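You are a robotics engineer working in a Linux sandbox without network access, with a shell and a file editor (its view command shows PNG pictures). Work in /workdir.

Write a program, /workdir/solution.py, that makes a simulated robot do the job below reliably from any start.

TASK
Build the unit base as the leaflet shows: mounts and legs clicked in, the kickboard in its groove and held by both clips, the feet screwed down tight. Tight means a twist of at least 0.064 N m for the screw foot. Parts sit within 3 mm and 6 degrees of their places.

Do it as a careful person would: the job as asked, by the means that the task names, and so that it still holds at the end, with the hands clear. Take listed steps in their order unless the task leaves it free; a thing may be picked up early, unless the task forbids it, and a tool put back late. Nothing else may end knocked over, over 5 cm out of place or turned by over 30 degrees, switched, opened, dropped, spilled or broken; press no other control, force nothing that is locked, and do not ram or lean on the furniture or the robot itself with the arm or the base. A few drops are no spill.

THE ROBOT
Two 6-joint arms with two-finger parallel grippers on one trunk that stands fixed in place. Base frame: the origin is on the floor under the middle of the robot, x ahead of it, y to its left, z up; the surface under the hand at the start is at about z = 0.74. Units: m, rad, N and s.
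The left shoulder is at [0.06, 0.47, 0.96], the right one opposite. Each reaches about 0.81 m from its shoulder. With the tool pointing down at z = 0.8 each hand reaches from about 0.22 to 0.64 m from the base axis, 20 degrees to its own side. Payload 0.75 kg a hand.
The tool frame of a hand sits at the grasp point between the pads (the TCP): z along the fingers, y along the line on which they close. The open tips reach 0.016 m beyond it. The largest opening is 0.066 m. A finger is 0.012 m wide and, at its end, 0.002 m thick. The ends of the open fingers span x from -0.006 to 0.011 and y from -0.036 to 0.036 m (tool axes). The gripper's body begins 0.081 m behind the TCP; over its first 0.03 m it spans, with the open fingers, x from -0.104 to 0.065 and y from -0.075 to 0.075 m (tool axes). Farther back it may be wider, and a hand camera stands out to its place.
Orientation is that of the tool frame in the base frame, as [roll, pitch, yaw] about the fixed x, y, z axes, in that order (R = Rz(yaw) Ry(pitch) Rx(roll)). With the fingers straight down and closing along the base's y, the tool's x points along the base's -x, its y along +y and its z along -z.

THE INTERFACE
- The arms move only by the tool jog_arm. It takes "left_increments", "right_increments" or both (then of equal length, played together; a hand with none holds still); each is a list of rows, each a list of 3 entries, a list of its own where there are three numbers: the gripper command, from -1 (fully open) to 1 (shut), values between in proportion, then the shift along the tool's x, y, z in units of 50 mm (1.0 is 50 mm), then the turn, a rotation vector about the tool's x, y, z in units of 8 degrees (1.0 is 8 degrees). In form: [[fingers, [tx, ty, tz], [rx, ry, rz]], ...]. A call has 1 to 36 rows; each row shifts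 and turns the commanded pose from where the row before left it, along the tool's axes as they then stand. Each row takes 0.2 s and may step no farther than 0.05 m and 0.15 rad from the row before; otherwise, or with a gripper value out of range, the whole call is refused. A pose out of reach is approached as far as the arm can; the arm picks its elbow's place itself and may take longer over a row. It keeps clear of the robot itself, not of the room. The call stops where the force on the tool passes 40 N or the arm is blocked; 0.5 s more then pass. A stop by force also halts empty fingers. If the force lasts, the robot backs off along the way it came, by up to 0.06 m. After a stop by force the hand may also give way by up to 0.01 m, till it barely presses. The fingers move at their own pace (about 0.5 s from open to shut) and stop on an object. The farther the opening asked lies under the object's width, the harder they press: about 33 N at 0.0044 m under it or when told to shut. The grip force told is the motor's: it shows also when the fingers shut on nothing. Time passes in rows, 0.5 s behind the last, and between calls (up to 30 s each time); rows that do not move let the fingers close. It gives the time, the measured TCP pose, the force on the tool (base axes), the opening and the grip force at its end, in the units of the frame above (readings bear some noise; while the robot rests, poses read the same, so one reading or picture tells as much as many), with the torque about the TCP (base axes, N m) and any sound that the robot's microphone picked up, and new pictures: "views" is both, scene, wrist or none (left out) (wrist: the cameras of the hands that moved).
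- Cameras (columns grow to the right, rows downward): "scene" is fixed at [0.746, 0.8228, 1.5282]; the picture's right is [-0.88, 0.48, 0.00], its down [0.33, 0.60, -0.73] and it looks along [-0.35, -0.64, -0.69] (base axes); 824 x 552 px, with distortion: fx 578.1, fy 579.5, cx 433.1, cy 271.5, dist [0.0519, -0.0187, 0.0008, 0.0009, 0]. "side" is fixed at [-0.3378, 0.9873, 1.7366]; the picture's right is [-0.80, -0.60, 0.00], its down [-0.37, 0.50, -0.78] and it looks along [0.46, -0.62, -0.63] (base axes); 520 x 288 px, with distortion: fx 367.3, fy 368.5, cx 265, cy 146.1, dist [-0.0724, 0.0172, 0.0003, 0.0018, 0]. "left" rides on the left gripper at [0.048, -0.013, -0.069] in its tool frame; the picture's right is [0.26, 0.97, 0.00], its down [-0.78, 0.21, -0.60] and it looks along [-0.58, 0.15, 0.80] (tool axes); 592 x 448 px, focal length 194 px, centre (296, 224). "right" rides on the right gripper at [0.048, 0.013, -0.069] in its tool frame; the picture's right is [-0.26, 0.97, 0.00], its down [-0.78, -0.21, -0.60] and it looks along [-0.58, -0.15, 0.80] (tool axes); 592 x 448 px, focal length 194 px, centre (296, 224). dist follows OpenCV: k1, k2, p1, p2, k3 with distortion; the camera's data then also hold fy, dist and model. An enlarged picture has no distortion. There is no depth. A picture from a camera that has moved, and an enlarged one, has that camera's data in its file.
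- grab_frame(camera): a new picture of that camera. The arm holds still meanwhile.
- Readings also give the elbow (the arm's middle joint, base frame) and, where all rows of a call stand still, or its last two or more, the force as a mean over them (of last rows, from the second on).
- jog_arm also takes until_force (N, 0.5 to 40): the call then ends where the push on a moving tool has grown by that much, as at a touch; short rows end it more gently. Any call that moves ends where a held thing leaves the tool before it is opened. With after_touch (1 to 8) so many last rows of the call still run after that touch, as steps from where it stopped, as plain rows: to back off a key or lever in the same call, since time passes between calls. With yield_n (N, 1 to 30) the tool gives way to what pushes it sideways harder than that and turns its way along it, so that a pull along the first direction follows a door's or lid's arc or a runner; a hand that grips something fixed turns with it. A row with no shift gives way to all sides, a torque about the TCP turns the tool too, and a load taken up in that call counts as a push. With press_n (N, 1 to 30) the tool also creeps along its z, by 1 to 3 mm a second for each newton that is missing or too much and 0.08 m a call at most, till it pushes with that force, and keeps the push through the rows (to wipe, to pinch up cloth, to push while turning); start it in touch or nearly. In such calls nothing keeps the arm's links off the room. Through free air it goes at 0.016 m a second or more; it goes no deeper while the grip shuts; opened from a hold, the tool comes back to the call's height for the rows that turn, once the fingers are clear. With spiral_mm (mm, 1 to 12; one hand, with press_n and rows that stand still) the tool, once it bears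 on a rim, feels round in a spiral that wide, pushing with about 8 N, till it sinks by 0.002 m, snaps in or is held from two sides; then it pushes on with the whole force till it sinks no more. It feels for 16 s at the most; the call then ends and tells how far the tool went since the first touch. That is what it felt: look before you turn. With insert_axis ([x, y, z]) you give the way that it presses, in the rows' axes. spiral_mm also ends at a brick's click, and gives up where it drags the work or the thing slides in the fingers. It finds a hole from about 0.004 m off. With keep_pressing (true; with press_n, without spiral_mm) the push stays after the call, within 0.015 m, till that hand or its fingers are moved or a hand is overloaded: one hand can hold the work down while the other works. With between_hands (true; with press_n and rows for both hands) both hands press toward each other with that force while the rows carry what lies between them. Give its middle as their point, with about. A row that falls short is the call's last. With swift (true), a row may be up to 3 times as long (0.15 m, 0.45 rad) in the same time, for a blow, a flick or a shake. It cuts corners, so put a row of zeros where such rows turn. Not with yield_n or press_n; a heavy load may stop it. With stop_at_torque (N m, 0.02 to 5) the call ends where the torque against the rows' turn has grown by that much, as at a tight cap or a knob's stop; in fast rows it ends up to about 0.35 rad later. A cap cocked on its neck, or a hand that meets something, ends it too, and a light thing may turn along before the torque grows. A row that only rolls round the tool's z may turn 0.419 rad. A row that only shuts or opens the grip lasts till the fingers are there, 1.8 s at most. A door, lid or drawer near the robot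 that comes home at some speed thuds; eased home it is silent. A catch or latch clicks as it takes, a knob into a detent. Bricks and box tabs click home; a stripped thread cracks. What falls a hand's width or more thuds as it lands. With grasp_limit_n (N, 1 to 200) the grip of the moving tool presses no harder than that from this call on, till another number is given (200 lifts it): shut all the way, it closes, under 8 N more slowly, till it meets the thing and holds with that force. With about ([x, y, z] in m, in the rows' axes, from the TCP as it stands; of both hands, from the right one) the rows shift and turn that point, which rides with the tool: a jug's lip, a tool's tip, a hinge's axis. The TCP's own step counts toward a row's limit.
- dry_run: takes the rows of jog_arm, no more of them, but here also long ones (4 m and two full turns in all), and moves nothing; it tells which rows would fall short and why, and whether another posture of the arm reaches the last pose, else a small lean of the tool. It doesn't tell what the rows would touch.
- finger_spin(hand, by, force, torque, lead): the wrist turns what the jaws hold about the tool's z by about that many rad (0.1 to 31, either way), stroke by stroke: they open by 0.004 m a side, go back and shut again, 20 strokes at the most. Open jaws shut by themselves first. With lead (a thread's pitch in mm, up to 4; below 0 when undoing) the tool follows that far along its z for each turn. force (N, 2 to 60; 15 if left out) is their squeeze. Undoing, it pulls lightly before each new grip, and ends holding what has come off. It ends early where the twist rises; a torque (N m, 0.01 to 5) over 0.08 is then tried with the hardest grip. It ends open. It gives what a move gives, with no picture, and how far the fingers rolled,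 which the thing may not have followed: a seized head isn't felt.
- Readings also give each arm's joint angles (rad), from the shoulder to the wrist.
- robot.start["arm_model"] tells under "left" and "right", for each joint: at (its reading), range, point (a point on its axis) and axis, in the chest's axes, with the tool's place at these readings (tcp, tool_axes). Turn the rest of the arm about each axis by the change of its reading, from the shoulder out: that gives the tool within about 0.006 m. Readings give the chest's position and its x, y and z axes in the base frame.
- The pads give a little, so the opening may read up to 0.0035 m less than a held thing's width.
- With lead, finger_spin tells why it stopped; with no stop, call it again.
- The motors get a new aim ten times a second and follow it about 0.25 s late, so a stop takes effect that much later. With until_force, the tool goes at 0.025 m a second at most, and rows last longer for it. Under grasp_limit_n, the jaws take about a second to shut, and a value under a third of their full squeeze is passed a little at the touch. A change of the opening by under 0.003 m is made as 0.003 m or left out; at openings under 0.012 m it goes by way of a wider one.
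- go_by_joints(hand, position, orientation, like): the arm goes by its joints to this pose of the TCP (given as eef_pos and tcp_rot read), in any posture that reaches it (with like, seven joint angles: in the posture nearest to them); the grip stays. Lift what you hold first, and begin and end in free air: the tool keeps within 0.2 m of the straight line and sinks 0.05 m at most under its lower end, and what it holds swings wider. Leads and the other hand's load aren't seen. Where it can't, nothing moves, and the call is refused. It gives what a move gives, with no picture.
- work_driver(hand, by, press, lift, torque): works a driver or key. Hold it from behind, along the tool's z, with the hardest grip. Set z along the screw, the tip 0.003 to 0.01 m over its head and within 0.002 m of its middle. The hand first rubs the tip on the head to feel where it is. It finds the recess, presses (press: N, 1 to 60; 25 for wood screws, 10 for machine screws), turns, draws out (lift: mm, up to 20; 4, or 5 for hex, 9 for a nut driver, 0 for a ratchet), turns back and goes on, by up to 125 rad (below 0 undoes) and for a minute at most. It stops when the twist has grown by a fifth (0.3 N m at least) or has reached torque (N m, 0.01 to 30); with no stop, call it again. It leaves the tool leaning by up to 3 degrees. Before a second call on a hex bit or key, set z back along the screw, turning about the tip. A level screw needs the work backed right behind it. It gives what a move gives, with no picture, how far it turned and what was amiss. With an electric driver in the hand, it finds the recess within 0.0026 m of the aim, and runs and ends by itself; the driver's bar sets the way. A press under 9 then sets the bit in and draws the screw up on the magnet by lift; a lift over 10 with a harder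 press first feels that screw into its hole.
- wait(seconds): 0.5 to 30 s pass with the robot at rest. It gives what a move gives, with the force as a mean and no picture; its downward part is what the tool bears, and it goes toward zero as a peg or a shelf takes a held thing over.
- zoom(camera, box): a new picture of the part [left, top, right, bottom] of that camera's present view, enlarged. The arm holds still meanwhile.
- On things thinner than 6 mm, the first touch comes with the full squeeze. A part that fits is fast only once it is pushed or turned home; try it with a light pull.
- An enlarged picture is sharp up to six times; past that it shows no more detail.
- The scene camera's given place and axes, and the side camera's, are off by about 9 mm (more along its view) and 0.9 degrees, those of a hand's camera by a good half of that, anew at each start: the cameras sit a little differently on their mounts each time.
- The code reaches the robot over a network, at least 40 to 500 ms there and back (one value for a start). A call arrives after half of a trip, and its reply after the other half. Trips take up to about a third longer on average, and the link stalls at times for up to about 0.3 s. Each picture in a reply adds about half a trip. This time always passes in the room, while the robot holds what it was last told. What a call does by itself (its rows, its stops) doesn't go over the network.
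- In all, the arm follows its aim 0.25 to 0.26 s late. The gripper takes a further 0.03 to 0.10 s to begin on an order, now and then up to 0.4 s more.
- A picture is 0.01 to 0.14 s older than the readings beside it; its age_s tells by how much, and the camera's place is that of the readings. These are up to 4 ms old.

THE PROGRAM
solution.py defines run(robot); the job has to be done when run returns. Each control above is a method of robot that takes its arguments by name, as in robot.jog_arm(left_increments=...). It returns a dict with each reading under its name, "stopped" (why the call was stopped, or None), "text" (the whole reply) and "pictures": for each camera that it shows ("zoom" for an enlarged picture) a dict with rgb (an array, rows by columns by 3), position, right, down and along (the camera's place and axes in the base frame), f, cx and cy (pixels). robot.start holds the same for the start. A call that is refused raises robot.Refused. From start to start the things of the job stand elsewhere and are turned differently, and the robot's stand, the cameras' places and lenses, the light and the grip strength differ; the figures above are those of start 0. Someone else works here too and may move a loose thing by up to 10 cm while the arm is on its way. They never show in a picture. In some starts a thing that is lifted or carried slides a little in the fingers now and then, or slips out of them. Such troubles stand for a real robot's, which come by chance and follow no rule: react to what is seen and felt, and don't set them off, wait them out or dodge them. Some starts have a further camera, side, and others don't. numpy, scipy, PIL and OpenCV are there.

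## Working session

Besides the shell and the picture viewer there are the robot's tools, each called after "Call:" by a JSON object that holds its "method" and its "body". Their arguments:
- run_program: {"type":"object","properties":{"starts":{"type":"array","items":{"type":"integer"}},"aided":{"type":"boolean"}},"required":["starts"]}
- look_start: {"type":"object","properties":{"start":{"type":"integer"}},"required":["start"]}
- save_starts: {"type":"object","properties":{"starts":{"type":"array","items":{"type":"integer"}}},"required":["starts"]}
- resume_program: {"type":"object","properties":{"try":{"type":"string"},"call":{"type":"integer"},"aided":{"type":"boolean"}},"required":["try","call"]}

Start 0 reads:
time_s: 0.0
left_eef_pos: [0.3375, 0.1047, 1.0249]
left_tcp_rot: [3.124, -0.014, 3.138]
left_ft_force: [1.0, 0.6, 0.2]
left_wrist_torque: [-0.01, -0.02, 0.0]
left_width: 0.066
left_finger_force: 0.0
left_joint angles: [0.92, 0.367, 0.0, 1.183, 0.002, 1.614, 0.916]
left_elbow: [0.1589, 0.3399, 1.219]
right_eef_pos: [0.3298, -0.2573, 1.0542]
right_tcp_rot: [-3.129, -0.014, 3.137]
right_ft_force: [-0.6, -0.5, 0.8]
right_wrist_torque: [0.0, 0.0, 0.0]
right_width: 0.066
right_finger_force: 0.1
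right_joint angles: [0.668, -0.038, 0.0, 1.637, 0.0, 1.564, 0.672]
right_elbow: [0.0981, -0.44, 1.262]
chest position: [0.0, -0.0001, 0.9601]
chest axes: [[1.0, 0.0, 0.0], [0.0, 1.0, 0.0], [0.0, 0.0, 1.0]]
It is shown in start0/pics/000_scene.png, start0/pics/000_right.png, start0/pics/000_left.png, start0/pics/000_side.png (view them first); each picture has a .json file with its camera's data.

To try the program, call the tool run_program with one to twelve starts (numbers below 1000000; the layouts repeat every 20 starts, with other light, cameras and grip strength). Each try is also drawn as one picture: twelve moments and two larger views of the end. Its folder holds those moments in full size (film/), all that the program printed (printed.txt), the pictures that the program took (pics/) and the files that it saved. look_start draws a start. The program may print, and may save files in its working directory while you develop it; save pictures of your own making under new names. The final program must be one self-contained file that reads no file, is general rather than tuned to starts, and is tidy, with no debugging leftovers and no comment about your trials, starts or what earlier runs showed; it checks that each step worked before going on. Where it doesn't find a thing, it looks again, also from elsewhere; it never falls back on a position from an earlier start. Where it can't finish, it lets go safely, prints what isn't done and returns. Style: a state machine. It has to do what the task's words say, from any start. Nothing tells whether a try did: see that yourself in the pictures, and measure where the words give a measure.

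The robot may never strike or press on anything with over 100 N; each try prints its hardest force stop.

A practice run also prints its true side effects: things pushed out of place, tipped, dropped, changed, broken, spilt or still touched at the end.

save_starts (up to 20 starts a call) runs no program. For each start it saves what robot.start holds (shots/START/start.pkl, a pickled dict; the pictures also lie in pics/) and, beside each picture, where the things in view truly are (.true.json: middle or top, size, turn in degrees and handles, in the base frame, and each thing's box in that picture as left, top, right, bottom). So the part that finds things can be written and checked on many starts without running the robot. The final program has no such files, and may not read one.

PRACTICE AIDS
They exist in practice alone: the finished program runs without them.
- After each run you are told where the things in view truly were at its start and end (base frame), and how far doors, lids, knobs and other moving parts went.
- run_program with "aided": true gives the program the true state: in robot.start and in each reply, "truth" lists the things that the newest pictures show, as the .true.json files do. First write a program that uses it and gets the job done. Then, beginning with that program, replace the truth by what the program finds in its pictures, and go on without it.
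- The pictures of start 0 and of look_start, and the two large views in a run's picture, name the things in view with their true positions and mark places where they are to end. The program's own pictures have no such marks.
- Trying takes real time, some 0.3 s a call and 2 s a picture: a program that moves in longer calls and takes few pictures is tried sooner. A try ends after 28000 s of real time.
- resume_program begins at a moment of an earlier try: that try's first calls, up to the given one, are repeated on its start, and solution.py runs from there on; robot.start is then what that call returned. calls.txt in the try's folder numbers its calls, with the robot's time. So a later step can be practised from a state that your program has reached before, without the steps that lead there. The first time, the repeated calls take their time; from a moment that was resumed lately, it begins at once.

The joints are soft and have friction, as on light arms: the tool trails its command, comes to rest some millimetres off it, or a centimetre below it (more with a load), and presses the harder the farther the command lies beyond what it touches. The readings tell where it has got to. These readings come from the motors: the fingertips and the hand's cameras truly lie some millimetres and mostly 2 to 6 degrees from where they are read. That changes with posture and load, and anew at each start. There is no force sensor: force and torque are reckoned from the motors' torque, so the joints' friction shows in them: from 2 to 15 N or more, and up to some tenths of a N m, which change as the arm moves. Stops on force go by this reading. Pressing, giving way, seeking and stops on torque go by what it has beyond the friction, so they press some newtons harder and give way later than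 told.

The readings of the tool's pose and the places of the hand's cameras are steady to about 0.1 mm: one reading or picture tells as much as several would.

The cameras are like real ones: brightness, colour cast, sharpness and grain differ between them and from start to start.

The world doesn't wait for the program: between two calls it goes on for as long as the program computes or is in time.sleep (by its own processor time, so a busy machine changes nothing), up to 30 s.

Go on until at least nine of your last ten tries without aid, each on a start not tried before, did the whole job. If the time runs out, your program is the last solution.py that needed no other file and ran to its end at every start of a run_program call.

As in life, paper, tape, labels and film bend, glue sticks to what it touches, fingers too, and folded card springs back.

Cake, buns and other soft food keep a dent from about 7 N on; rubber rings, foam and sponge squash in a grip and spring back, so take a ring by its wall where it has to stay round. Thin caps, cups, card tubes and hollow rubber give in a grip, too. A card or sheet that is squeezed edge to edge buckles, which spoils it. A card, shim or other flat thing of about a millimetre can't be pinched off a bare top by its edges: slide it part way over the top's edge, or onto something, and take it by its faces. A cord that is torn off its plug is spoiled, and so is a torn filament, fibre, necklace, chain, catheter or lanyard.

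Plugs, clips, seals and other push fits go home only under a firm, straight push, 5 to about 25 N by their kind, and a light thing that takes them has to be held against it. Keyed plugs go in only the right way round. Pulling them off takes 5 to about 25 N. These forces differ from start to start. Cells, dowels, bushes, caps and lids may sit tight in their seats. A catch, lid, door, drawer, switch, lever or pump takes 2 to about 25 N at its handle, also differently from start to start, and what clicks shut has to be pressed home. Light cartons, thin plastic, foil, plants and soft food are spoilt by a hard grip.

```bash
cd /workdir; ls -laR . | head -50; nproc; free -g; python3 -V
```

```text
.:
total 16
drwxr-xr-x  4 agent agent 4096 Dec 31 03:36 .
drwxr-xr-x 22 root  root  4096 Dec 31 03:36 ..
drwxr-xr-x  2 agent agent 4096 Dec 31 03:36 pics
drwxr-xr-x  3 agent agent 4096 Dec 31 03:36 start0

./pics:
total 8
drwxr-xr-x 2 agent agent 4096 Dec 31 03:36 .
drwxr-xr-x 4 agent agent 4096 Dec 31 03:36 ..

./start0:
total 12
drwxr-xr-x 3 agent agent 4096 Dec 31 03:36 .
drwxr-xr-x 4 agent agent 4096 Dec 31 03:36 ..
drwxr-xr-x 2 agent agent 4096 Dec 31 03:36 pics

./start0/pics:
total 1544
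drwxr-xr-x 2 agent agent   4096 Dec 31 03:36 .
drwxr-xr-x 3 agent agent   4096 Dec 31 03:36 ..
-rw-r--r-- 1 agent agent    198 Jan  1  1970 000_left.json
-rw-r--r-- 1 agent agent 347202 Jan  1  1970 000_left.png
-rw-r--r-- 1 agent agent    198 Jan  1  1970 000_right.json
-rw-r--r-- 1 agent agent 293655 Jan  1  1970 000_right.png
-rw-r--r-- 1 agent agent    274 Jan  1  1970 000_scene.json
-rw-r--r-- 1 agent agent 666378 Jan  1  1970 000_scene.png
-rw-r--r-- 1 agent agent    277 Jan  1  1970 000_side.json
-rw-r--r-- 1 agent agent 243225 Jan  1  1970 000_side.png
2
               total        used        free      shared  buff/cache   available
Mem:               3           0           3           0           0           3
Swap:              0           0           0
Python 3.13.15
```

View /workdir/start0/pics/000_scene.png

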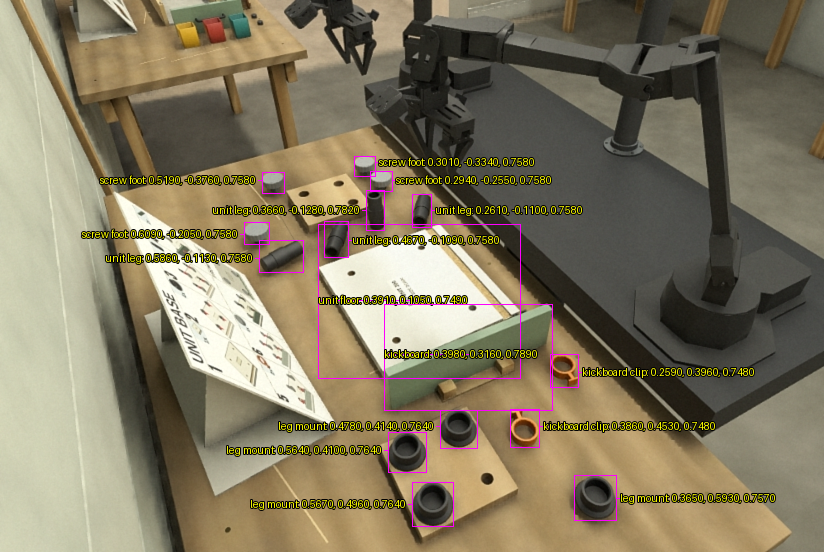

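View /workdir/start0/pics/000_right.png

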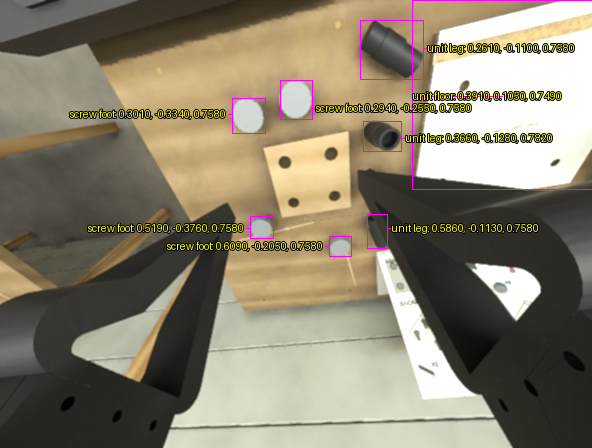

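View /workdir/start0/pics/000_left.png

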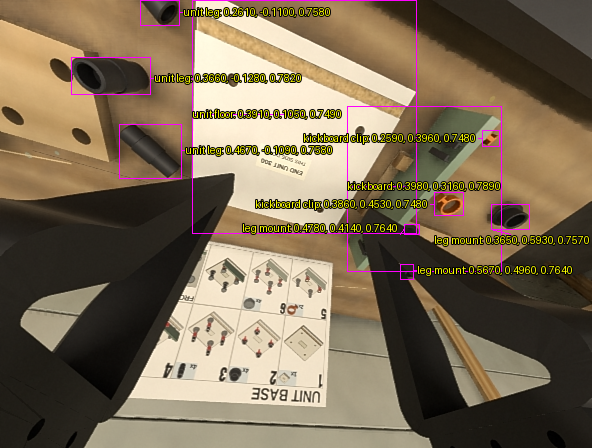

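View /workdir/start0/pics/000_side.png

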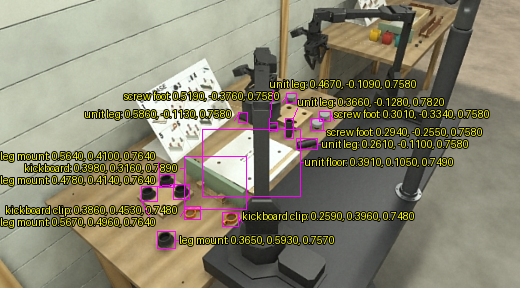

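Call:
{"method": "save_starts", "body": {"starts": [0,1,2,3,4,5,6,7,8,9,10,11,12,13,14,15,16,17,18,19]}}

```text
shots/0: start.pkl, pics/000_scene.true.json, pics/000_right.true.json, pics/000_left.true.json, pics/000_side.true.json
shots/1: start.pkl, pics/000_scene.true.json, pics/000_right.true.json, pics/000_left.true.json, pics/000_side.true.json
shots/2: start.pkl, pics/000_scene.true.json, pics/000_right.true.json, pics/000_left.true.json, pics/000_side.true.json
shots/3: start.pkl, pics/000_scene.true.json, pics/000_right.true.json, pics/000_left.true.json, pics/000_side.true.json
shots/4: start.pkl, pics/000_scene.true.json, pics/000_right.true.json, pics/000_left.true.json, pics/000_side.true.json
shots/5: start.pkl, pics/000_scene.true.json, pics/000_right.true.json, pics/000_left.true.json, pics/000_side.true.json
shots/6: start.pkl, pics/000_scene.true.json, pics/000_right.true.json, pics/000_left.true.json, pics/000_side.true.json
shots/7: start.pkl, pics/000_scene.true.json, pics/000_right.true.json, pics/000_left.true.json, pics/000_side.true.json
shots/8: start.pkl, pics/000_scene.true.json, pics/000_right.true.json, pics/000_left.true.json, pics/000_side.true.json
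shots/9: start.pkl, pics/000_scene.true.json, pics/000_right.true.json, pics/000_left.true.json, pics/000_side.true.json
shots/10: start.pkl, pics/000_scene.true.json, pics/000_right.true.json, pics/000_left.true.json, pics/000_side.true.json
shots/11: start.pkl, pics/000_scene.true.json, pics/000_right.true.json, pics/000_left.true.json, pics/000_side.true.json
shots/12: start.pkl, pics/000_scene.true.json, pics/000_right.true.json, pics/000_left.true.json, pics/000_side.true.json
shots/13: start.pkl, pics/000_scene.true.json, pics/000_right.true.json, pics/000_left.true.json, pics/000_side.true.json
shots/14: start.pkl, pics/000_scene.true.json, pics/000_right.true.json, pics/000_left.true.json, pics/000_side.true.json
shots/15: start.pkl, pics/000_scene.true.json, pics/000_right.true.json, pics/000_left.true.json, pics/000_side.true.json
shots/16: start.pkl, pics/000_scene.true.json, pics/000_right.true.json, pics/000_left.true.json, pics/000_side.true.json
shots/17: start.pkl, pics/000_scene.true.json, pics/000_right.true.json, pics/000_left.true.json, pics/000_side.true.json
shots/18: start.pkl, pics/000_scene.true.json, pics/000_right.true.json, pics/000_left.true.json, pics/000_side.true.json
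shots/19: start.pkl, pics/000_scene.true.json, pics/000_right.true.json, pics/000_left.true.json, pics/000_side.true.json
```

```bash
cd /workdir; cat start0/pics/*.json; pip list 2>/dev/null
```

```text
{"position": [0.2909, 0.0907, 1.0943], "right": [-0.2513, 0.9677, 0.0207], "down": [0.7844, 0.1911, 0.5901], "along": [0.5671, 0.1646, -0.8071], "f": 194.5, "cx": 296.0, "cy": 224.0, "age_s": 0.079}{"position": [0.2843, -0.2434, 1.124], "right": [0.262, 0.965, -0.0157], "down": [0.7826, -0.2029, 0.5885], "along": [0.5647, -0.1664, -0.8084], "f": 194.5, "cx": 296.0, "cy": 224.0, "age_s": 0.096}{"position": [0.746, 0.8228, 1.5282], "right": [-0.8767, 0.481, 0.0], "down": [0.3295, 0.6006, -0.7284], "along": [-0.3504, -0.6386, -0.6851], "f": 578.1, "cx": 433.1, "cy": 271.5, "fy": 579.5, "dist": [0.0519, -0.0187, 0.0008, 0.0009, 0], "model": "radial", "age_s": 0.089}{"position": [-0.3378, 0.9873, 1.7366], "right": [-0.8022, -0.597, 0.0], "down": [-0.3747, 0.5035, -0.7785], "along": [0.4648, -0.6245, -0.6276], "f": 367.3, "cx": 265.0, "cy": 146.1, "fy": 368.5, "dist": [-0.0724, 0.0172, 0.0003, 0.0018, 0], "model": "radial", "age_s": 0.093}
```

```bash
cd /workdir; ls shots/0 shots/0/pics; cat shots/0/pics/000_scene.true.json; python3 -c "
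import pickle
s=pickle.load(open('shots/0/start.pkl','rb'))
for k,v in s.items():
    if k=='pictures':
        for c,p in v.items(): print(c,{a:(b if a!='rgb' else b.shape) for a,b in p.items()})
    else: print(k,repr(v))
"; python3 -c "
import numpy,scipy,cv2,PIL;print(numpy.__version__,scipy.__version__,cv2.__version__,PIL.__version__)
import pkgutil;print([m.name for m in pkgutil.iter_modules() if 'site-packages' in str(m.module_finder)])"; which gcc g++ cc
```

```text
shots/0:
pics
start.pkl

shots/0/pics:
000_left.json
000_left.png
000_left.true.json
000_right.json
000_right.png
000_right.true.json
000_scene.json
000_scene.png
000_scene.true.json
000_side.json
000_side.png
000_side.true.json
{"time_s": 0.0, "things": [{"name": "unit floor", "centre": [0.391, 0.105, 0.749], "size": [0.3, 0.28, 0.018], "yaw": -90.0, "tilt": 0, "foot_top_z": [0.74, 0.758], "box": [318, 224, 520, 378]}, {"name": "kickboard", "centre": [0.398, 0.316, 0.789], "size": [0.3, 0.024, 0.088], "yaw": 178.0, "tilt": 0, "foot_top_z": [0.745, 0.833], "box": [384, 304, 552, 410]}, {"name": "kickboard clip", "centre": [0.386, 0.453, 0.748], "size": [0.041, 0.056, 0.016], "yaw": -15.0, "tilt": 0, "foot_top_z": [0.74, 0.756], "box": [510, 409, 539, 447]}, {"name": "kickboard clip", "centre": [0.259, 0.396, 0.748], "size": [0.041, 0.056, 0.016], "yaw": 172.0, "tilt": 0, "foot_top_z": [0.74, 0.756], "box": [550, 354, 578, 387]}, {"name": "leg mount", "centre": [0.365, 0.593, 0.757], "size": [0.056, 0.056, 0.035], "yaw": 29.0, "tilt": 0, "foot_top_z": [0.74, 0.775], "box": [574, 475, 616, 520]}, {"name": "unit leg", "centre": [0.261, -0.11, 0.758], "size": [0.036, 0.036, 0.085], "yaw": -125.0, "tilt": 90, "foot_top_z": [0.74, 0.776], "box": [412, 194, 431, 227]}, {"name": "screw foot", "centre": [0.609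, -0.205, 0.758], "size": [0.05, 0.05, 0.036], "yaw": 141.0, "tilt": 0, "foot_top_z": [0.74, 0.776], "box": [244, 222, 269, 244]}, {"name": "leg mount", "centre": [0.478, 0.414, 0.764], "size": [0.056, 0.056, 0.035], "yaw": -92.0, "tilt": 0, "foot_top_z": [0.747, 0.782], "box": [440, 410, 477, 448]}, {"name": "unit leg", "centre": [0.366, -0.128, 0.782], "size": [0.036, 0.036, 0.085], "yaw": -105.0, "tilt": 0, "foot_top_z": [0.74, 0.825], "box": [366, 190, 384, 230]}, {"name": "screw foot", "centre": [0.519, -0.376, 0.758], "size": [0.05, 0.05, 0.036], "yaw": 63.0, "tilt": 0, "foot_top_z": [0.74, 0.776], "box": [262, 172, 284, 193]}, {"name": "leg mount", "centre": [0.567, 0.496, 0.764], "size": [0.056, 0.056, 0.035], "yaw": -92.0, "tilt": 0, "foot_top_z": [0.747, 0.782], "box": [412, 482, 453, 526]}, {"name": "unit leg", "centre": [0.467, -0.109, 0.758], "size": [0.036, 0.036, 0.085], "yaw": -126.0, "tilt": 90, "foot_top_z": [0.74, 0.776], "box": [324, 221, 348, 257]}, {"name": "screw foot", "centre": [0.301, -0.334, 0.758], "size": [0.05, 0.05, 0.036], "yaw": -62.0, "tilt": 0, "foot_top_z": [0.74, 0.776], "box": [354, 156, 375, 176]}, {"name": "leg mount", "centre": [0.564, 0.41, 0.764], "size": [0.056, 0.056, 0.035], "yaw": -92.0, "tilt": 0, "foot_top_z": [0.747, 0.782], "box": [388, 432, 426, 472]}, {"name": "unit leg", "centre": [0.586, -0.113, 0.758], "size": [0.036, 0.036, 0.085], "yaw": 15.0, "tilt": 90, "foot_top_z": [0.74, 0.776], "box": [259, 240, 303, 272]}, {"name": "screw foot", "centre": [0.294, -0.255, 0.758], "size": [0.05, 0.05, 0.036], "yaw": -175.0, "tilt": 0, "foot_top_z": [0.74, 0.776], "box": [370, 171, 392, 191]}]}stopped None
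text 'time_s: 0.0\nleft_eef_pos: [0.3375, 0.1047, 1.0249]\nleft_tcp_rot: [3.124, -0.014, 3.138]\nleft_ft_force: [1.0, 0.6, 0.2]\nleft_wrist_torque: [-0.01, -0.02, 0.0]\nleft_width: 0.066\nleft_finger_force: 0.0\nleft_joint angles: [0.92, 0.367, 0.0, 1.183, 0.002, 1.614, 0.916]\nleft_elbow: [0.1589, 0.3399, 1.219]\nright_eef_pos: [0.3298, -0.2573, 1.0542]\nright_tcp_rot: [-3.129, -0.014, 3.137]\nright_ft_force: [-0.6, -0.5, 0.8]\nright_wrist_torque: [0.0, 0.0, 0.0]\nright_width: 0.066\nright_finger_force: 0.1\nright_joint angles: [0.668, -0.038, 0.0, 1.637, 0.0, 1.564, 0.672]\nright_elbow: [0.0981, -0.44, 1.262]\nchest position: [0.0, -0.0001, 0.9601]\nchest axes: [[1.0, 0.0, 0.0], [0.0, 1.0, 0.0], [0.0, 0.0, 1.0]]'
time_s 0.0
left_eef_pos [0.3375, 0.1047, 1.0249]
left_tcp_rot [3.124, -0.014, 3.138]
left_ft_force [1.0, 0.6, 0.2]
left_wrist_torque [-0.01, -0.02, 0.0]
left_width 0.066
left_finger_force 0.0
left_joint angles [0.92, 0.367, 0.0, 1.183, 0.002, 1.614, 0.916]
left_elbow [0.1589, 0.3399, 1.219]
right_eef_pos [0.3298, -0.2573, 1.0542]
right_tcp_rot [-3.129, -0.014, 3.137]
right_ft_force [-0.6, -0.5, 0.8]
right_wrist_torque [0.0, 0.0, 0.0]
right_width 0.066
right_finger_force 0.1
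right_joint angles [0.668, -0.038, 0.0, 1.637, 0.0, 1.564, 0.672]
right_elbow [0.0981, -0.44, 1.262]
chest position [0.0, -0.0001, 0.9601]
chest axes [[1.0, 0.0, 0.0], [0.0, 1.0, 0.0], [0.0, 0.0, 1.0]]
scene {'position': array([0.746 , 0.8228, 1.5282]), 'right': array([-0.8767,  0.481 ,  0.    ]), 'down': array([ 0.3295,  0.6006, -0.7284]), 'along': array([-0.3504, -0.6386, -0.6851]), 'f': 578.1, 'cx': 433.1, 'cy': 271.5, 'fy': 579.5, 'dist': array([ 0.0519, -0.0187,  0.0008,  0.0009,  0.    ]), 'model': 'radial', 'age_s': 0.089, 'rgb': (552, 824, 3)}
right {'position': array([ 0.2843, -0.2434,  1.124 ]), 'right': array([ 0.262 ,  0.965 , -0.0157]), 'down': array([ 0.7826, -0.2029,  0.5885]), 'along': array([ 0.5647, -0.1664, -0.8084]), 'f': 194.5, 'cx': 296.0, 'cy': 224.0, 'age_s': 0.096, 'rgb': (448, 592, 3)}
left {'position': array([0.2909, 0.0907, 1.0943]), 'right': array([-0.2513,  0.9677,  0.0207]), 'down': array([0.7844, 0.1911, 0.5901]), 'along': array([ 0.5671,  0.1646, -0.8071]), 'f': 194.5, 'cx': 296.0, 'cy': 224.0, 'age_s': 0.079, 'rgb': (448, 592, 3)}
side {'position': array([-0.3378,  0.9873,  1.7366]), 'right': array([-0.8022, -0.597 ,  0.    ]), 'down': array([-0.3747,  0.5035, -0.7785]), 'along': array([ 0.4648, -0.6245, -0.6276]), 'f': 367.3, 'cx': 265.0, 'cy': 146.1, 'fy': 368.5, 'dist': array([-0.0724,  0.0172,  0.0003,  0.0018,  0.    ]), 'model': 'radial', 'age_s': 0.093, 'rgb': (288, 520, 3)}
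arm_model {'left': {'at': [0.92066, 0.36687, 0.0, 1.18351, 0.00087, 1.61408, 0.91612], 'range': [[-3.05433, 3.05433], [-1.81514, 1.22173], [0.0, 0.0], [0.03491, 3.10669], [-3.05433, 3.05433], [-1.8326, 2.19911], [-3.05433, 3.05433]], 'point': [[0.06, 0.47, -0.0481], [0.06, 0.47, 0.0], [0.06, 0.47, 0.0], [0.1588, 0.3401, 0.2587], [0.2798, 0.181, 0.2628], [0.3404, 0.1014, 0.2648], [0.3388, 0.1032, 0.1601]], 'axis': [[0.0, 0.0, -1.0], [0.796, 0.6054, 0.0], [0.0, 0.0, 0.0], [0.796, 0.6054, 0.0], [-0.6052, 0.7958, -0.0205], [0.796, 0.6053, -0.0009], [0.0145, -0.0176, 0.9997]], 'slides': [False, False, False, False, False, False, False], 'tcp': [0.3375, 0.1049, 0.0651], 'tool_axes': [[-0.9999, 0.0036, 0.0138], [0.0038, 0.9998, 0.0175], [-0.0137, 0.0176, -0.9998]]}, 'right': {'at': [0.66776, -0.03892, 0.0, 1.63712, -0.0007, 1.56329, 0.67248], 'range': [[-3.05433, 3.05433], [-1.81514, 1.22173], [0.0, 0.0], [0.03491, 3.10669], [-3.05433, 3.05433], [-1.8326, 2.19911], [-3.05433, 3.05433]], 'point': [[0.06, -0.47, -0.048], [0.06, -0.47, 0.0], [0.06, -0.47, 0.0], [0.0976, -0.4404, 0.3021], [0.2546, -0.3166, 0.2966], [0.333, -0.2547, 0.2939], [0.3315, -0.256, 0.1891]], 'axis': [[0.0, 0.0, 1.0], [-0.6192, 0.7852, 0.0], [0.0, 0.0, 0.0], [-0.6192, 0.7852, 0.0], [0.7849, 0.619, -0.0274], [-0.6192, 0.7852, -0.0008], [-0.0152, -0.0129, -0.9998]], 'slides': [False, False, False, False, False, False, False], 'tcp': [0.3301, -0.2573, 0.0942], 'tool_axes': [[-0.9999, 0.0056, 0.0143], [0.0054, 0.9999, -0.013], [-0.0144, -0.0129, -0.9998]]}}
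2.3.5 1.16.1 4.12.0 12.3.0
['OpenGL', 'PIL', 'absl', 'etils', 'fsspec', 'glfw', 'importlib_resources', 'mujoco', 'numpy', 'scipy', 'typing_extensions', 'zipp']which: no gcc in (/usr/local/sbin:/usr/local/bin:/usr/sbin:/usr/bin:/sbin:/bin)
which: no g++ in (/usr/local/sbin:/usr/local/bin:/usr/sbin:/usr/bin:/sbin:/bin)
which: no cc in (/usr/local/sbin:/usr/local/bin:/usr/sbin:/usr/bin:/sbin:/bin)
```

```bash
cd /workdir; mkdir -p v; cat > mont.py <<'E'
import sys,cv2,numpy as np
def mont(ims,cols,out,scale=1.0):
    ims=[cv2.imread(i) if isinstance(i,str) else i for i in ims]
    ims=[cv2.resize(i,None,fx=scale,fy=scale,interpolation=cv2.INTER_AREA if scale<1 else cv2.INTER_CUBIC) for i in ims]
    h=max(i.shape[0] for i in ims);w=max(i.shape[1] for i in ims)
    rows=(len(ims)+cols-1)//cols
    M=np.zeros((rows*h,cols*w,3),np.uint8)
    for k,i in enumerate(ims):
        M[k//cols*h:k//cols*h+i.shape[0],k%cols*w:k%cols*w+i.shape[1]]=i
    cv2.imwrite(out,M)
if __name__=='__main__':
    mont(sys.argv[4:],int(sys.argv[2]),sys.argv[1],float(sys.argv[3]))
E
python3 mont.py v/a.jpg 3 0.8 shots/{1,2,3,4,5,6,7,8,9}/pics/000_scene.png
python3 - <<'E'
import json,pickle
for s in range(20):
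    st=pickle.load(open(f'shots/{s}/start.pkl','rb'))
    T={}
    for c in st['pictures']:
        for t in json.load(open(f'shots/{s}/pics/000_{c}.true.json'))['things']:
            T[(t['name'],tuple(t['centre']))]=t
    print(s,list(st['pictures']),st['pictures']['scene']['position'],st['pictures']['scene']['rgb'].shape,st['pictures']['left']['rgb'].shape,st['pictures']['left']['f'],st['chest position'],st['arm_model']['left']['point'][1])
    for n in ['unit floor','kickboard','kickboard clip','leg mount','unit leg','screw foot']:
        print('   ',n[-6:],' '.join('(%.2f %.2f %.3f y%d t%d)'%(*t['centre'],t['yaw'],t['tilt']) if n in('unit floor','kickboard','unit leg','kickboard clip') else '(%.2f %.2f %.3f t%d)'%(*t['centre'],t['tilt'])  for t in T.values() if t['name']==n), set(tuple(t['size']) for t in T.values() if t['name']==n) if s<3 or n in ('unit floor',) else '')
E
```

```text
0 ['scene', 'right', 'left', 'side'] [0.746  0.8228 1.5282] (552, 824, 3) (448, 592, 3) 194.5 [0.0, -0.0001, 0.9601] [0.06, 0.47, 0.0]
     floor (0.39 0.10 0.749 y-90 t0) {(0.3, 0.28, 0.018)}
    kboard (0.40 0.32 0.789 y178 t0) {(0.3, 0.024, 0.088)}
    d clip (0.39 0.45 0.748 y-15 t0) (0.26 0.40 0.748 y172 t0) {(0.041, 0.056, 0.016)}
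     mount (0.36 0.59 0.757 t0) (0.48 0.41 0.764 t0) (0.57 0.50 0.764 t0) (0.56 0.41 0.764 t0) {(0.056, 0.056, 0.035)}
    it leg (0.26 -0.11 0.758 y-125 t90) (0.37 -0.13 0.782 y-105 t0) (0.47 -0.11 0.758 y-126 t90) (0.59 -0.11 0.758 y15 t90) {(0.036, 0.036, 0.085)}
    w foot (0.61 -0.20 0.758 t0) (0.52 -0.38 0.758 t0) (0.30 -0.33 0.758 t0) (0.29 -0.26 0.758 t0) {(0.05, 0.05, 0.036)}
1 ['scene', 'right', 'left', 'side'] [0.2845 1.2284 1.645 ] (552, 824, 3) (448, 592, 3) 194.5 [0.0001, 0.0001, 0.9599] [0.06, 0.47, 0.0]
     floor (0.39 0.06 0.749 y-91 t0) {(0.3, 0.28, 0.018)}
    kboard (0.45 0.26 0.789 y178 t0) {(0.3, 0.024, 0.088)}
    d clip (0.30 0.54 0.748 y-142 t0) (0.32 0.34 0.748 y-69 t0) {(0.041, 0.056, 0.016)}
     mount (0.38 0.57 0.757 t0) (0.42 0.37 0.764 t0) (0.50 0.57 0.757 t0) (0.50 0.37 0.764 t0) {(0.056, 0.056, 0.035)}
    it leg (0.23 -0.17 0.758 y-132 t90) (0.34 -0.15 0.758 y-44 t90) (0.44 -0.14 0.782 y-87 t0) (0.50 -0.15 0.782 y-88 t0) {(0.036, 0.036, 0.085)}
    w foot (0.61 -0.08 0.758 t0) (0.64 -0.21 0.758 t0) (0.29 -0.31 0.758 t0) (0.49 -0.43 0.758 t0) {(0.05, 0.05, 0.036)}
2 ['scene', 'right', 'left', 'side'] [-0.0687  0.8825  1.8395] (552, 824, 3) (448, 592, 3) 194.5 [-0.0001, -0.0, 0.9601] [0.06, 0.47, 0.0]
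     floor (0.51 -0.05 0.749 y-87 t0) {(0.3, 0.28, 0.018)}
    kboard (0.41 0.16 0.789 y175 t0) {(0.3, 0.024, 0.088)}
    d clip (0.35 0.41 0.748 y-166 t0) (0.37 0.30 0.748 y162 t0) {(0.041, 0.056, 0.016)}
     mount (0.46 0.34 0.764 t0) (0.45 0.26 0.764 t0) (0.59 0.46 0.757 t0) (0.62 0.16 0.757 t0) {(0.056, 0.056, 0.035)}
    it leg (0.32 -0.25 0.782 y-95 t0) (0.32 -0.17 0.782 y-87 t0) (0.44 -0.28 0.758 y151 t90) (0.64 -0.30 0.758 y103 t90) {(0.036, 0.036, 0.085)}
    w foot (0.28 -0.48 0.758 t0) (0.47 -0.56 0.758 t0) (0.30 -0.34 0.758 t0) (0.56 -0.33 0.759 t10) {(0.05, 0.05, 0.036)}
3 ['scene', 'right', 'left', 'side'] [0.5421 0.8351 1.4834] (552, 824, 3) (448, 592, 3) 194.5 [0.0, 0.0, 0.96] [0.06, 0.47, 0.0]
     floor (0.38 0.07 0.749 y-87 t0) {(0.3, 0.28, 0.018)}
    kboard (0.41 0.28 0.789 y179 t0) 
    d clip (0.24 0.48 0.748 y113 t0) (0.27 0.35 0.748 y-164 t0) 
     mount (0.40 0.47 0.764 t0) (0.40 0.38 0.764 t0) (0.63 0.40 0.757 t0) (0.49 0.39 0.764 t0) 
    it leg (0.27 -0.16 0.758 y106 t90) (0.35 -0.15 0.758 y58 t90) (0.42 -0.16 0.758 y-33 t90) (0.58 -0.12 0.758 y-45 t90) 
    w foot (0.58 -0.45 0.758 t0) (0.63 -0.31 0.758 t0) (0.28 -0.27 0.758 t0) (0.67 -0.17 0.758 t0) 
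4 ['scene', 'right', 'left', 'side'] [-0.1292  0.5557  2.028 ] (552, 824, 3) (448, 592, 3) 194.5 [-0.0, 0.0001, 0.96] [0.06, 0.47, 0.0]
     floor (0.39 -0.04 0.749 y-92 t0) {(0.3, 0.28, 0.018)}
    kboard (0.39 0.16 0.789 y174 t0) 
    d clip (0.26 0.44 0.748 y-19 t0) (0.28 0.27 0.748 y44 t0) 
     mount (0.40 0.38 0.764 t0) (0.38 0.30 0.764 t0) (0.71 0.28 0.757 t0) (0.47 0.29 0.764 t0) 
    it leg (0.28 -0.30 0.758 y174 t90) (0.32 -0.24 0.758 y-176 t90) (0.43 -0.26 0.758 y-35 t90) (0.56 -0.27 0.758 y174 t90) 
    w foot (0.45 -0.56 0.758 t0) (0.61 -0.35 0.758 t0) (0.27 -0.43 0.758 t0) (0.70 -0.34 0.758 t0) 
5 ['scene', 'right', 'left', 'side'] [0.1751 0.8515 1.5478] (552, 824, 3) (448, 592, 3) 194.5 [-0.0001, 0.0001, 0.9599] [0.06, 0.47, 0.0]
     floor (0.46 0.10 0.749 y-90 t0) {(0.3, 0.28, 0.018)}
    kboard (0.50 0.31 0.789 y-177 t0) 
    d clip (0.39 0.61 0.748 y109 t0) (0.34 0.40 0.748 y127 t0) 
     mount (0.46 0.50 0.764 t0) (0.46 0.42 0.764 t0) (0.65 0.54 0.757 t0) (0.54 0.42 0.764 t0) 
    it leg (0.28 -0.19 0.758 y108 t90) (0.35 -0.16 0.758 y-103 t90) (0.47 -0.14 0.758 y-3 t90) (0.61 -0.10 0.758 y60 t90) 
    w foot (0.30 -0.32 0.758 t0) (0.57 -0.39 0.758 t0) (0.60 -0.19 0.758 t0) (0.45 -0.42 0.758 t0) 
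6 ['scene', 'right', 'left', 'side'] [0.0175 0.5675 1.7329] (552, 824, 3) (448, 592, 3) 194.5 [0.0, 0.0, 0.9599] [0.06, 0.47, 0.0]
     floor (0.40 0.02 0.749 y-91 t0) {(0.3, 0.28, 0.018)}
    kboard (0.41 0.22 0.789 y177 t0) 
    d clip (0.30 0.47 0.748 y-61 t0) (0.29 0.34 0.748 y1 t0) 
     mount (0.39 0.41 0.764 t0) (0.39 0.33 0.764 t0) (0.48 0.55 0.757 t0) (0.59 0.31 0.757 t0) 
    it leg (0.21 -0.17 0.782 y-98 t0) (0.34 -0.20 0.758 y11 t90) (0.49 -0.21 0.758 y167 t90) (0.59 -0.14 0.758 y-96 t90) 
    w foot (0.24 -0.34 0.758 t0) (0.38 -0.53 0.758 t0) (0.46 -0.31 0.762 t0) (0.63 -0.41 0.758 t0) 
7 ['scene', 'right', 'left', 'side'] [ 0.5378 -0.8085  1.5312] (552, 824, 3) (448, 592, 3) 194.5 [-0.0, -0.0001, 0.9601] [0.06, 0.47, 0.0]
     floor (0.43 0.01 0.749 y-91 t0) {(0.3, 0.28, 0.018)}
    kboard (0.42 0.22 0.789 y175 t0) 
    d clip (0.28 0.49 0.748 y102 t0) (0.34 0.40 0.748 y-36 t0) 
     mount (0.47 0.42 0.764 t0) (0.46 0.34 0.764 t0) (0.67 0.27 0.757 t0) (0.55 0.33 0.764 t0) 
    it leg (0.29 -0.26 0.758 y84 t90) (0.36 -0.23 0.758 y79 t90) (0.43 -0.20 0.782 y-75 t0) (0.62 -0.17 0.758 y-132 t90) 
    w foot (0.32 -0.39 0.758 t0) (0.43 -0.51 0.758 t0) (0.63 -0.36 0.758 t0) (0.51 -0.19 0.758 t0) 
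8 ['scene', 'right', 'left', 'side'] [0.6608 0.903  1.4975] (552, 824, 3) (448, 592, 3) 194.5 [0.0001, 0.0001, 0.96] [0.06, 0.47, 0.0]
     floor (0.36 0.11 0.749 y-92 t0) {(0.3, 0.28, 0.018)}
    kboard (0.38 0.33 0.789 y-179 t0) 
    d clip (0.24 0.52 0.748 y71 t0) (0.24 0.39 0.748 y112 t0) 
     mount (0.41 0.50 0.764 t0) (0.41 0.42 0.764 t0) (0.66 0.57 0.757 t0) (0.60 0.44 0.757 t0) 
    it leg (0.29 -0.09 0.758 y176 t90) (0.28 -0.16 0.758 y-6 t90) (0.39 -0.12 0.758 y-68 t90) (0.60 -0.12 0.758 y179 t90) 
    w foot (0.45 -0.40 0.758 t0) (0.26 -0.24 0.758 t0) (0.61 -0.21 0.758 t0) (0.27 -0.34 0.758 t0) 
9 ['scene', 'right', 'left', 'side'] [0.205  0.9206 1.4032] (552, 824, 3) (448, 592, 3) 194.5 [-0.0002, 0.0001, 0.9601] [0.06, 0.47, 0.0]
     floor (0.48 0.06 0.749 y-89 t0) {(0.3, 0.28, 0.018)}
    kboard (0.53 0.28 0.789 y-172 t0) 
    d clip (0.32 0.51 0.748 y-80 t0) (0.37 0.38 0.748 y-100 t0) 
     mount (0.49 0.57 0.757 t0) (0.51 0.37 0.764 t0) (0.71 0.45 0.757 t0) (0.59 0.37 0.764 t0) 
    it leg (0.35 -0.16 0.758 y67 t90) (0.48 -0.15 0.758 y1 t90) (0.53 -0.14 0.758 y50 t90) (0.63 -0.17 0.782 y-57 t0) 
    w foot (0.35 -0.25 0.758 t0) (0.69 -0.38 0.758 t0) (0.51 -0.45 0.758 t0) (0.65 -0.25 0.758 t0) 
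10 ['scene', 'right', 'left', 'side'] [0.1963 0.9187 1.4288] (552, 824, 3) (448, 592, 3) 194.5 [-0.0002, -0.0002, 0.9598] [0.06, 0.47, 0.0]
     floor (0.50 0.10 0.749 y81 t0) {(0.3, 0.28, 0.018)}
    kboard (0.52 0.32 0.789 y178 t0) 
    d clip (0.40 0.56 0.748 y21 t0) (0.34 0.42 0.748 y13 t0) 
     mount (0.50 0.50 0.764 t0) (0.52 0.41 0.764 t0) (0.71 0.52 0.757 t0) (0.60 0.43 0.764 t0) 
    it leg (0.35 -0.13 0.758 y-28 t90) (0.47 -0.11 0.782 y-92 t0) (0.56 -0.13 0.758 y-8 t90) (0.70 -0.19 0.758 y-164 t90) 
    w foot (0.34 -0.33 0.758 t0) (0.66 -0.33 0.758 t0) (0.58 -0.38 0.758 t0) (0.39 -0.25 0.758 t0) 
11 ['scene', 'right', 'left', 'side'] [ 0.2581 -0.5746  1.699 ] (552, 824, 3) (448, 592, 3) 194.5 [0.0001, 0.0002, 0.96] [0.06, 0.47, 0.0]
     floor (0.46 0.11 0.749 y-87 t0) {(0.3, 0.28, 0.018)}
    kboard (0.50 0.33 0.789 y-179 t0) 
    d clip (0.42 0.50 0.748 y66 t0) (0.32 0.43 0.748 y-154 t0) 
     mount (0.57 0.50 0.764 t0) (0.56 0.41 0.764 t0) (0.74 0.54 0.757 t0) (0.65 0.41 0.764 t0) 
    it leg (0.38 -0.14 0.758 y5 t90) (0.48 -0.11 0.758 y75 t90) (0.55 -0.10 0.758 y-118 t90) (0.75 -0.21 0.758 y-83 t90) 
    w foot (0.40 -0.35 0.758 t0) (0.64 -0.11 0.758 t0) (0.51 -0.39 0.758 t0) (0.68 -0.25 0.758 t0) 
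12 ['scene', 'right', 'left', 'side'] [-0.4442  1.6608  2.2069] (552, 824, 3) (448, 592, 3) 194.5 [0.0001, 0.0, 0.96] [0.06, 0.47, 0.0]
     floor (0.42 0.12 0.749 y-89 t0) {(0.3, 0.28, 0.018)}
    kboard (0.42 0.33 0.789 y-177 t0) 
    d clip (0.30 0.51 0.748 y-8 t0) (0.33 0.42 0.748 y-63 t0) 
     mount (0.46 0.53 0.764 t0) (0.46 0.45 0.764 t0) (0.68 0.35 0.757 t0) (0.55 0.45 0.764 t0) 
    it leg (0.28 -0.09 0.758 y-166 t90) (0.33 -0.13 0.758 y3 t90) (0.50 -0.10 0.758 y-126 t90) (0.59 -0.13 0.758 y86 t90) 
    w foot (0.58 -0.30 0.758 t52) (0.61 -0.21 0.758 t0) (0.28 -0.29 0.758 t0) (0.37 -0.41 0.758 t0) 
13 ['scene', 'right', 'left', 'side'] [-0.2063  1.4804  1.7849] (552, 824, 3) (448, 592, 3) 194.5 [0.0, 0.0001, 0.9601] [0.06, 0.47, 0.0]
     floor (0.43 0.02 0.749 y177 t0) {(0.3, 0.28, 0.018)}
    kboard (0.47 0.21 0.789 y175 t0) 
    d clip (0.27 0.33 0.748 y-68 t0) (0.31 0.41 0.748 y-71 t0) 
     mount (0.48 0.40 0.764 t0) (0.48 0.31 0.764 t0) (0.44 0.51 0.757 t0) (0.57 0.32 0.764 t0) 
    it leg (0.27 -0.22 0.782 y-116 t0) (0.38 -0.22 0.758 y-5 t90) (0.49 -0.22 0.758 y-129 t90) (0.55 -0.23 0.782 y-84 t0) 
    w foot (0.67 -0.39 0.758 t0) (0.29 -0.41 0.758 t0) (0.62 -0.31 0.758 t0) (0.27 -0.33 0.758 t0) 
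14 ['scene', 'right', 'left', 'side'] [0.2342 0.9535 1.4773] (552, 824, 3) (448, 592, 3) 194.5 [0.0, -0.0001, 0.9602] [0.06, 0.47, 0.0]
     floor (0.48 0.11 0.749 y-86 t0) {(0.3, 0.28, 0.018)}
    kboard (0.41 0.32 0.789 y-177 t0) 
    d clip (0.33 0.57 0.748 y-32 t0) (0.32 0.45 0.748 y-21 t0) 
     mount (0.44 0.49 0.764 t0) (0.45 0.41 0.764 t0) (0.70 0.57 0.757 t0) (0.71 0.37 0.757 t0) 
    it leg (0.30 -0.05 0.758 y82 t90) (0.38 -0.09 0.758 y-138 t90) (0.46 -0.12 0.782 y-116 t0) (0.62 -0.21 0.758 y-130 t90) 
    w foot (0.51 -0.34 0.759 t11) (0.29 -0.28 0.758 t0) (0.34 -0.21 0.758 t0) (0.54 -0.13 0.758 t0) 
15 ['scene', 'right', 'left', 'side'] [0.0714 0.795  1.4083] (552, 824, 3) (448, 592, 3) 194.5 [0.0001, -0.0, 0.96] [0.06, 0.47, 0.0]
     floor (0.41 0.00 0.749 y-94 t0) {(0.3, 0.28, 0.018)}
    kboard (0.46 0.21 0.789 y-179 t0) 
    d clip (0.29 0.40 0.748 y-164 t0) (0.32 0.29 0.748 y-24 t0) 
     mount (0.42 0.41 0.757 t0) (0.56 0.33 0.764 t0) (0.66 0.40 0.764 t0) (0.64 0.31 0.764 t0) 
    it leg (0.29 -0.20 0.782 y-90 t0) (0.37 -0.20 0.782 y-97 t0) (0.45 -0.23 0.782 y-97 t0) (0.54 -0.21 0.758 y15 t90) 
    w foot (0.38 -0.28 0.758 t0) (0.27 -0.31 0.758 t0) (0.64 -0.24 0.758 t0) (0.60 -0.35 0.758 t0) 
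16 ['scene', 'right', 'left', 'side'] [-0.1299 -1.0748  2.2029] (552, 824, 3) (448, 592, 3) 194.5 [0.0001, 0.0, 0.9601] [0.06, 0.47, 0.0]
     floor (0.43 0.02 0.749 y-90 t0) {(0.3, 0.28, 0.018)}
    kboard (0.48 0.23 0.789 y-179 t0) 
    d clip (0.37 0.46 0.748 y-93 t0) (0.37 0.35 0.748 y-167 t0) 
     mount (0.45 0.41 0.764 t0) (0.46 0.32 0.764 t0) (0.52 0.52 0.757 t0) (0.73 0.33 0.757 t0) 
    it leg (0.34 -0.32 0.758 y64 t90) (0.36 -0.21 0.782 y-86 t0) (0.42 -0.24 0.782 y-62 t0) (0.53 -0.19 0.758 y31 t90) 
    w foot (0.65 -0.14 0.758 t0) (0.27 -0.41 0.758 t0) (0.70 -0.23 0.758 t0) (0.61 -0.31 0.758 t0) 
17 ['scene', 'right', 'left', 'side'] [-0.1654  0.9267  1.8723] (552, 824, 3) (448, 592, 3) 194.5 [-0.0001, -0.0001, 0.96] [0.06, 0.47, 0.0]
     floor (0.41 0.07 0.749 y-93 t0) {(0.3, 0.28, 0.018)}
    kboard (0.47 0.27 0.789 y175 t0) 
    d clip (0.38 0.48 0.748 y-88 t0) (0.35 0.36 0.748 y-30 t0) 
     mount (0.57 0.57 0.757 t0) (0.46 0.37 0.764 t0) (0.54 0.45 0.764 t0) (0.64 0.43 0.757 t0) 
    it leg (0.32 -0.21 0.758 y127 t90) (0.41 -0.15 0.758 y131 t90) (0.48 -0.15 0.758 y82 t90) (0.62 -0.04 0.758 y0 t90) 
    w foot (0.47 -0.43 0.758 t0) (0.32 -0.35 0.758 t0) (0.55 -0.42 0.758 t0) (0.62 -0.15 0.758 t0) 
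18 ['scene', 'right', 'left', 'side'] [ 0.1387 -0.6238  1.6785] (552, 824, 3) (448, 592, 3) 194.5 [-0.0001, -0.0002, 0.96] [0.06, 0.47, 0.0]
     floor (0.49 -0.05 0.749 y-86 t0) {(0.3, 0.28, 0.018)}
    kboard (0.47 0.17 0.789 y173 t0) 
    d clip (0.28 0.43 0.748 y-108 t0) (0.36 0.28 0.748 y-129 t0) 
     mount (0.46 0.36 0.764 t0) (0.45 0.27 0.764 t0) (0.52 0.47 0.757 t0) (0.72 0.30 0.757 t0) 
    it leg (0.31 -0.31 0.758 y120 t90) (0.29 -0.14 0.782 y-67 t0) (0.44 -0.28 0.782 y-75 t0) (0.61 -0.26 0.758 y-169 t90) 
    w foot (0.34 -0.48 0.758 t0) (0.65 -0.37 0.758 t0) (0.52 -0.35 0.762 t0) (0.46 -0.53 0.758 t0) 
19 ['scene', 'right', 'left', 'side'] [0.3031 1.0103 1.422 ] (552, 824, 3) (448, 592, 3) 194.5 [-0.0001, 0.0002, 0.9598] [0.06, 0.47, 0.0]
     floor (0.48 0.11 0.749 y-96 t0) {(0.3, 0.28, 0.018)}
    kboard (0.42 0.32 0.789 y179 t0) 
    d clip (0.40 0.61 0.748 y147 t0) (0.28 0.44 0.748 y-86 t0) 
     mount (0.62 0.60 0.757 t0) (0.46 0.42 0.764 t0) (0.55 0.49 0.764 t0) (0.54 0.41 0.764 t0) 
    it leg (0.31 -0.13 0.758 y-73 t90) (0.38 -0.13 0.782 y-114 t0) (0.45 -0.14 0.782 y-93 t0) (0.60 -0.18 0.758 y6 t90) 
    w foot (0.50 -0.42 0.758 t0) (0.56 -0.33 0.758 t52) (0.50 -0.22 0.762 t0) (0.32 -0.22 0.758 t0) 
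```

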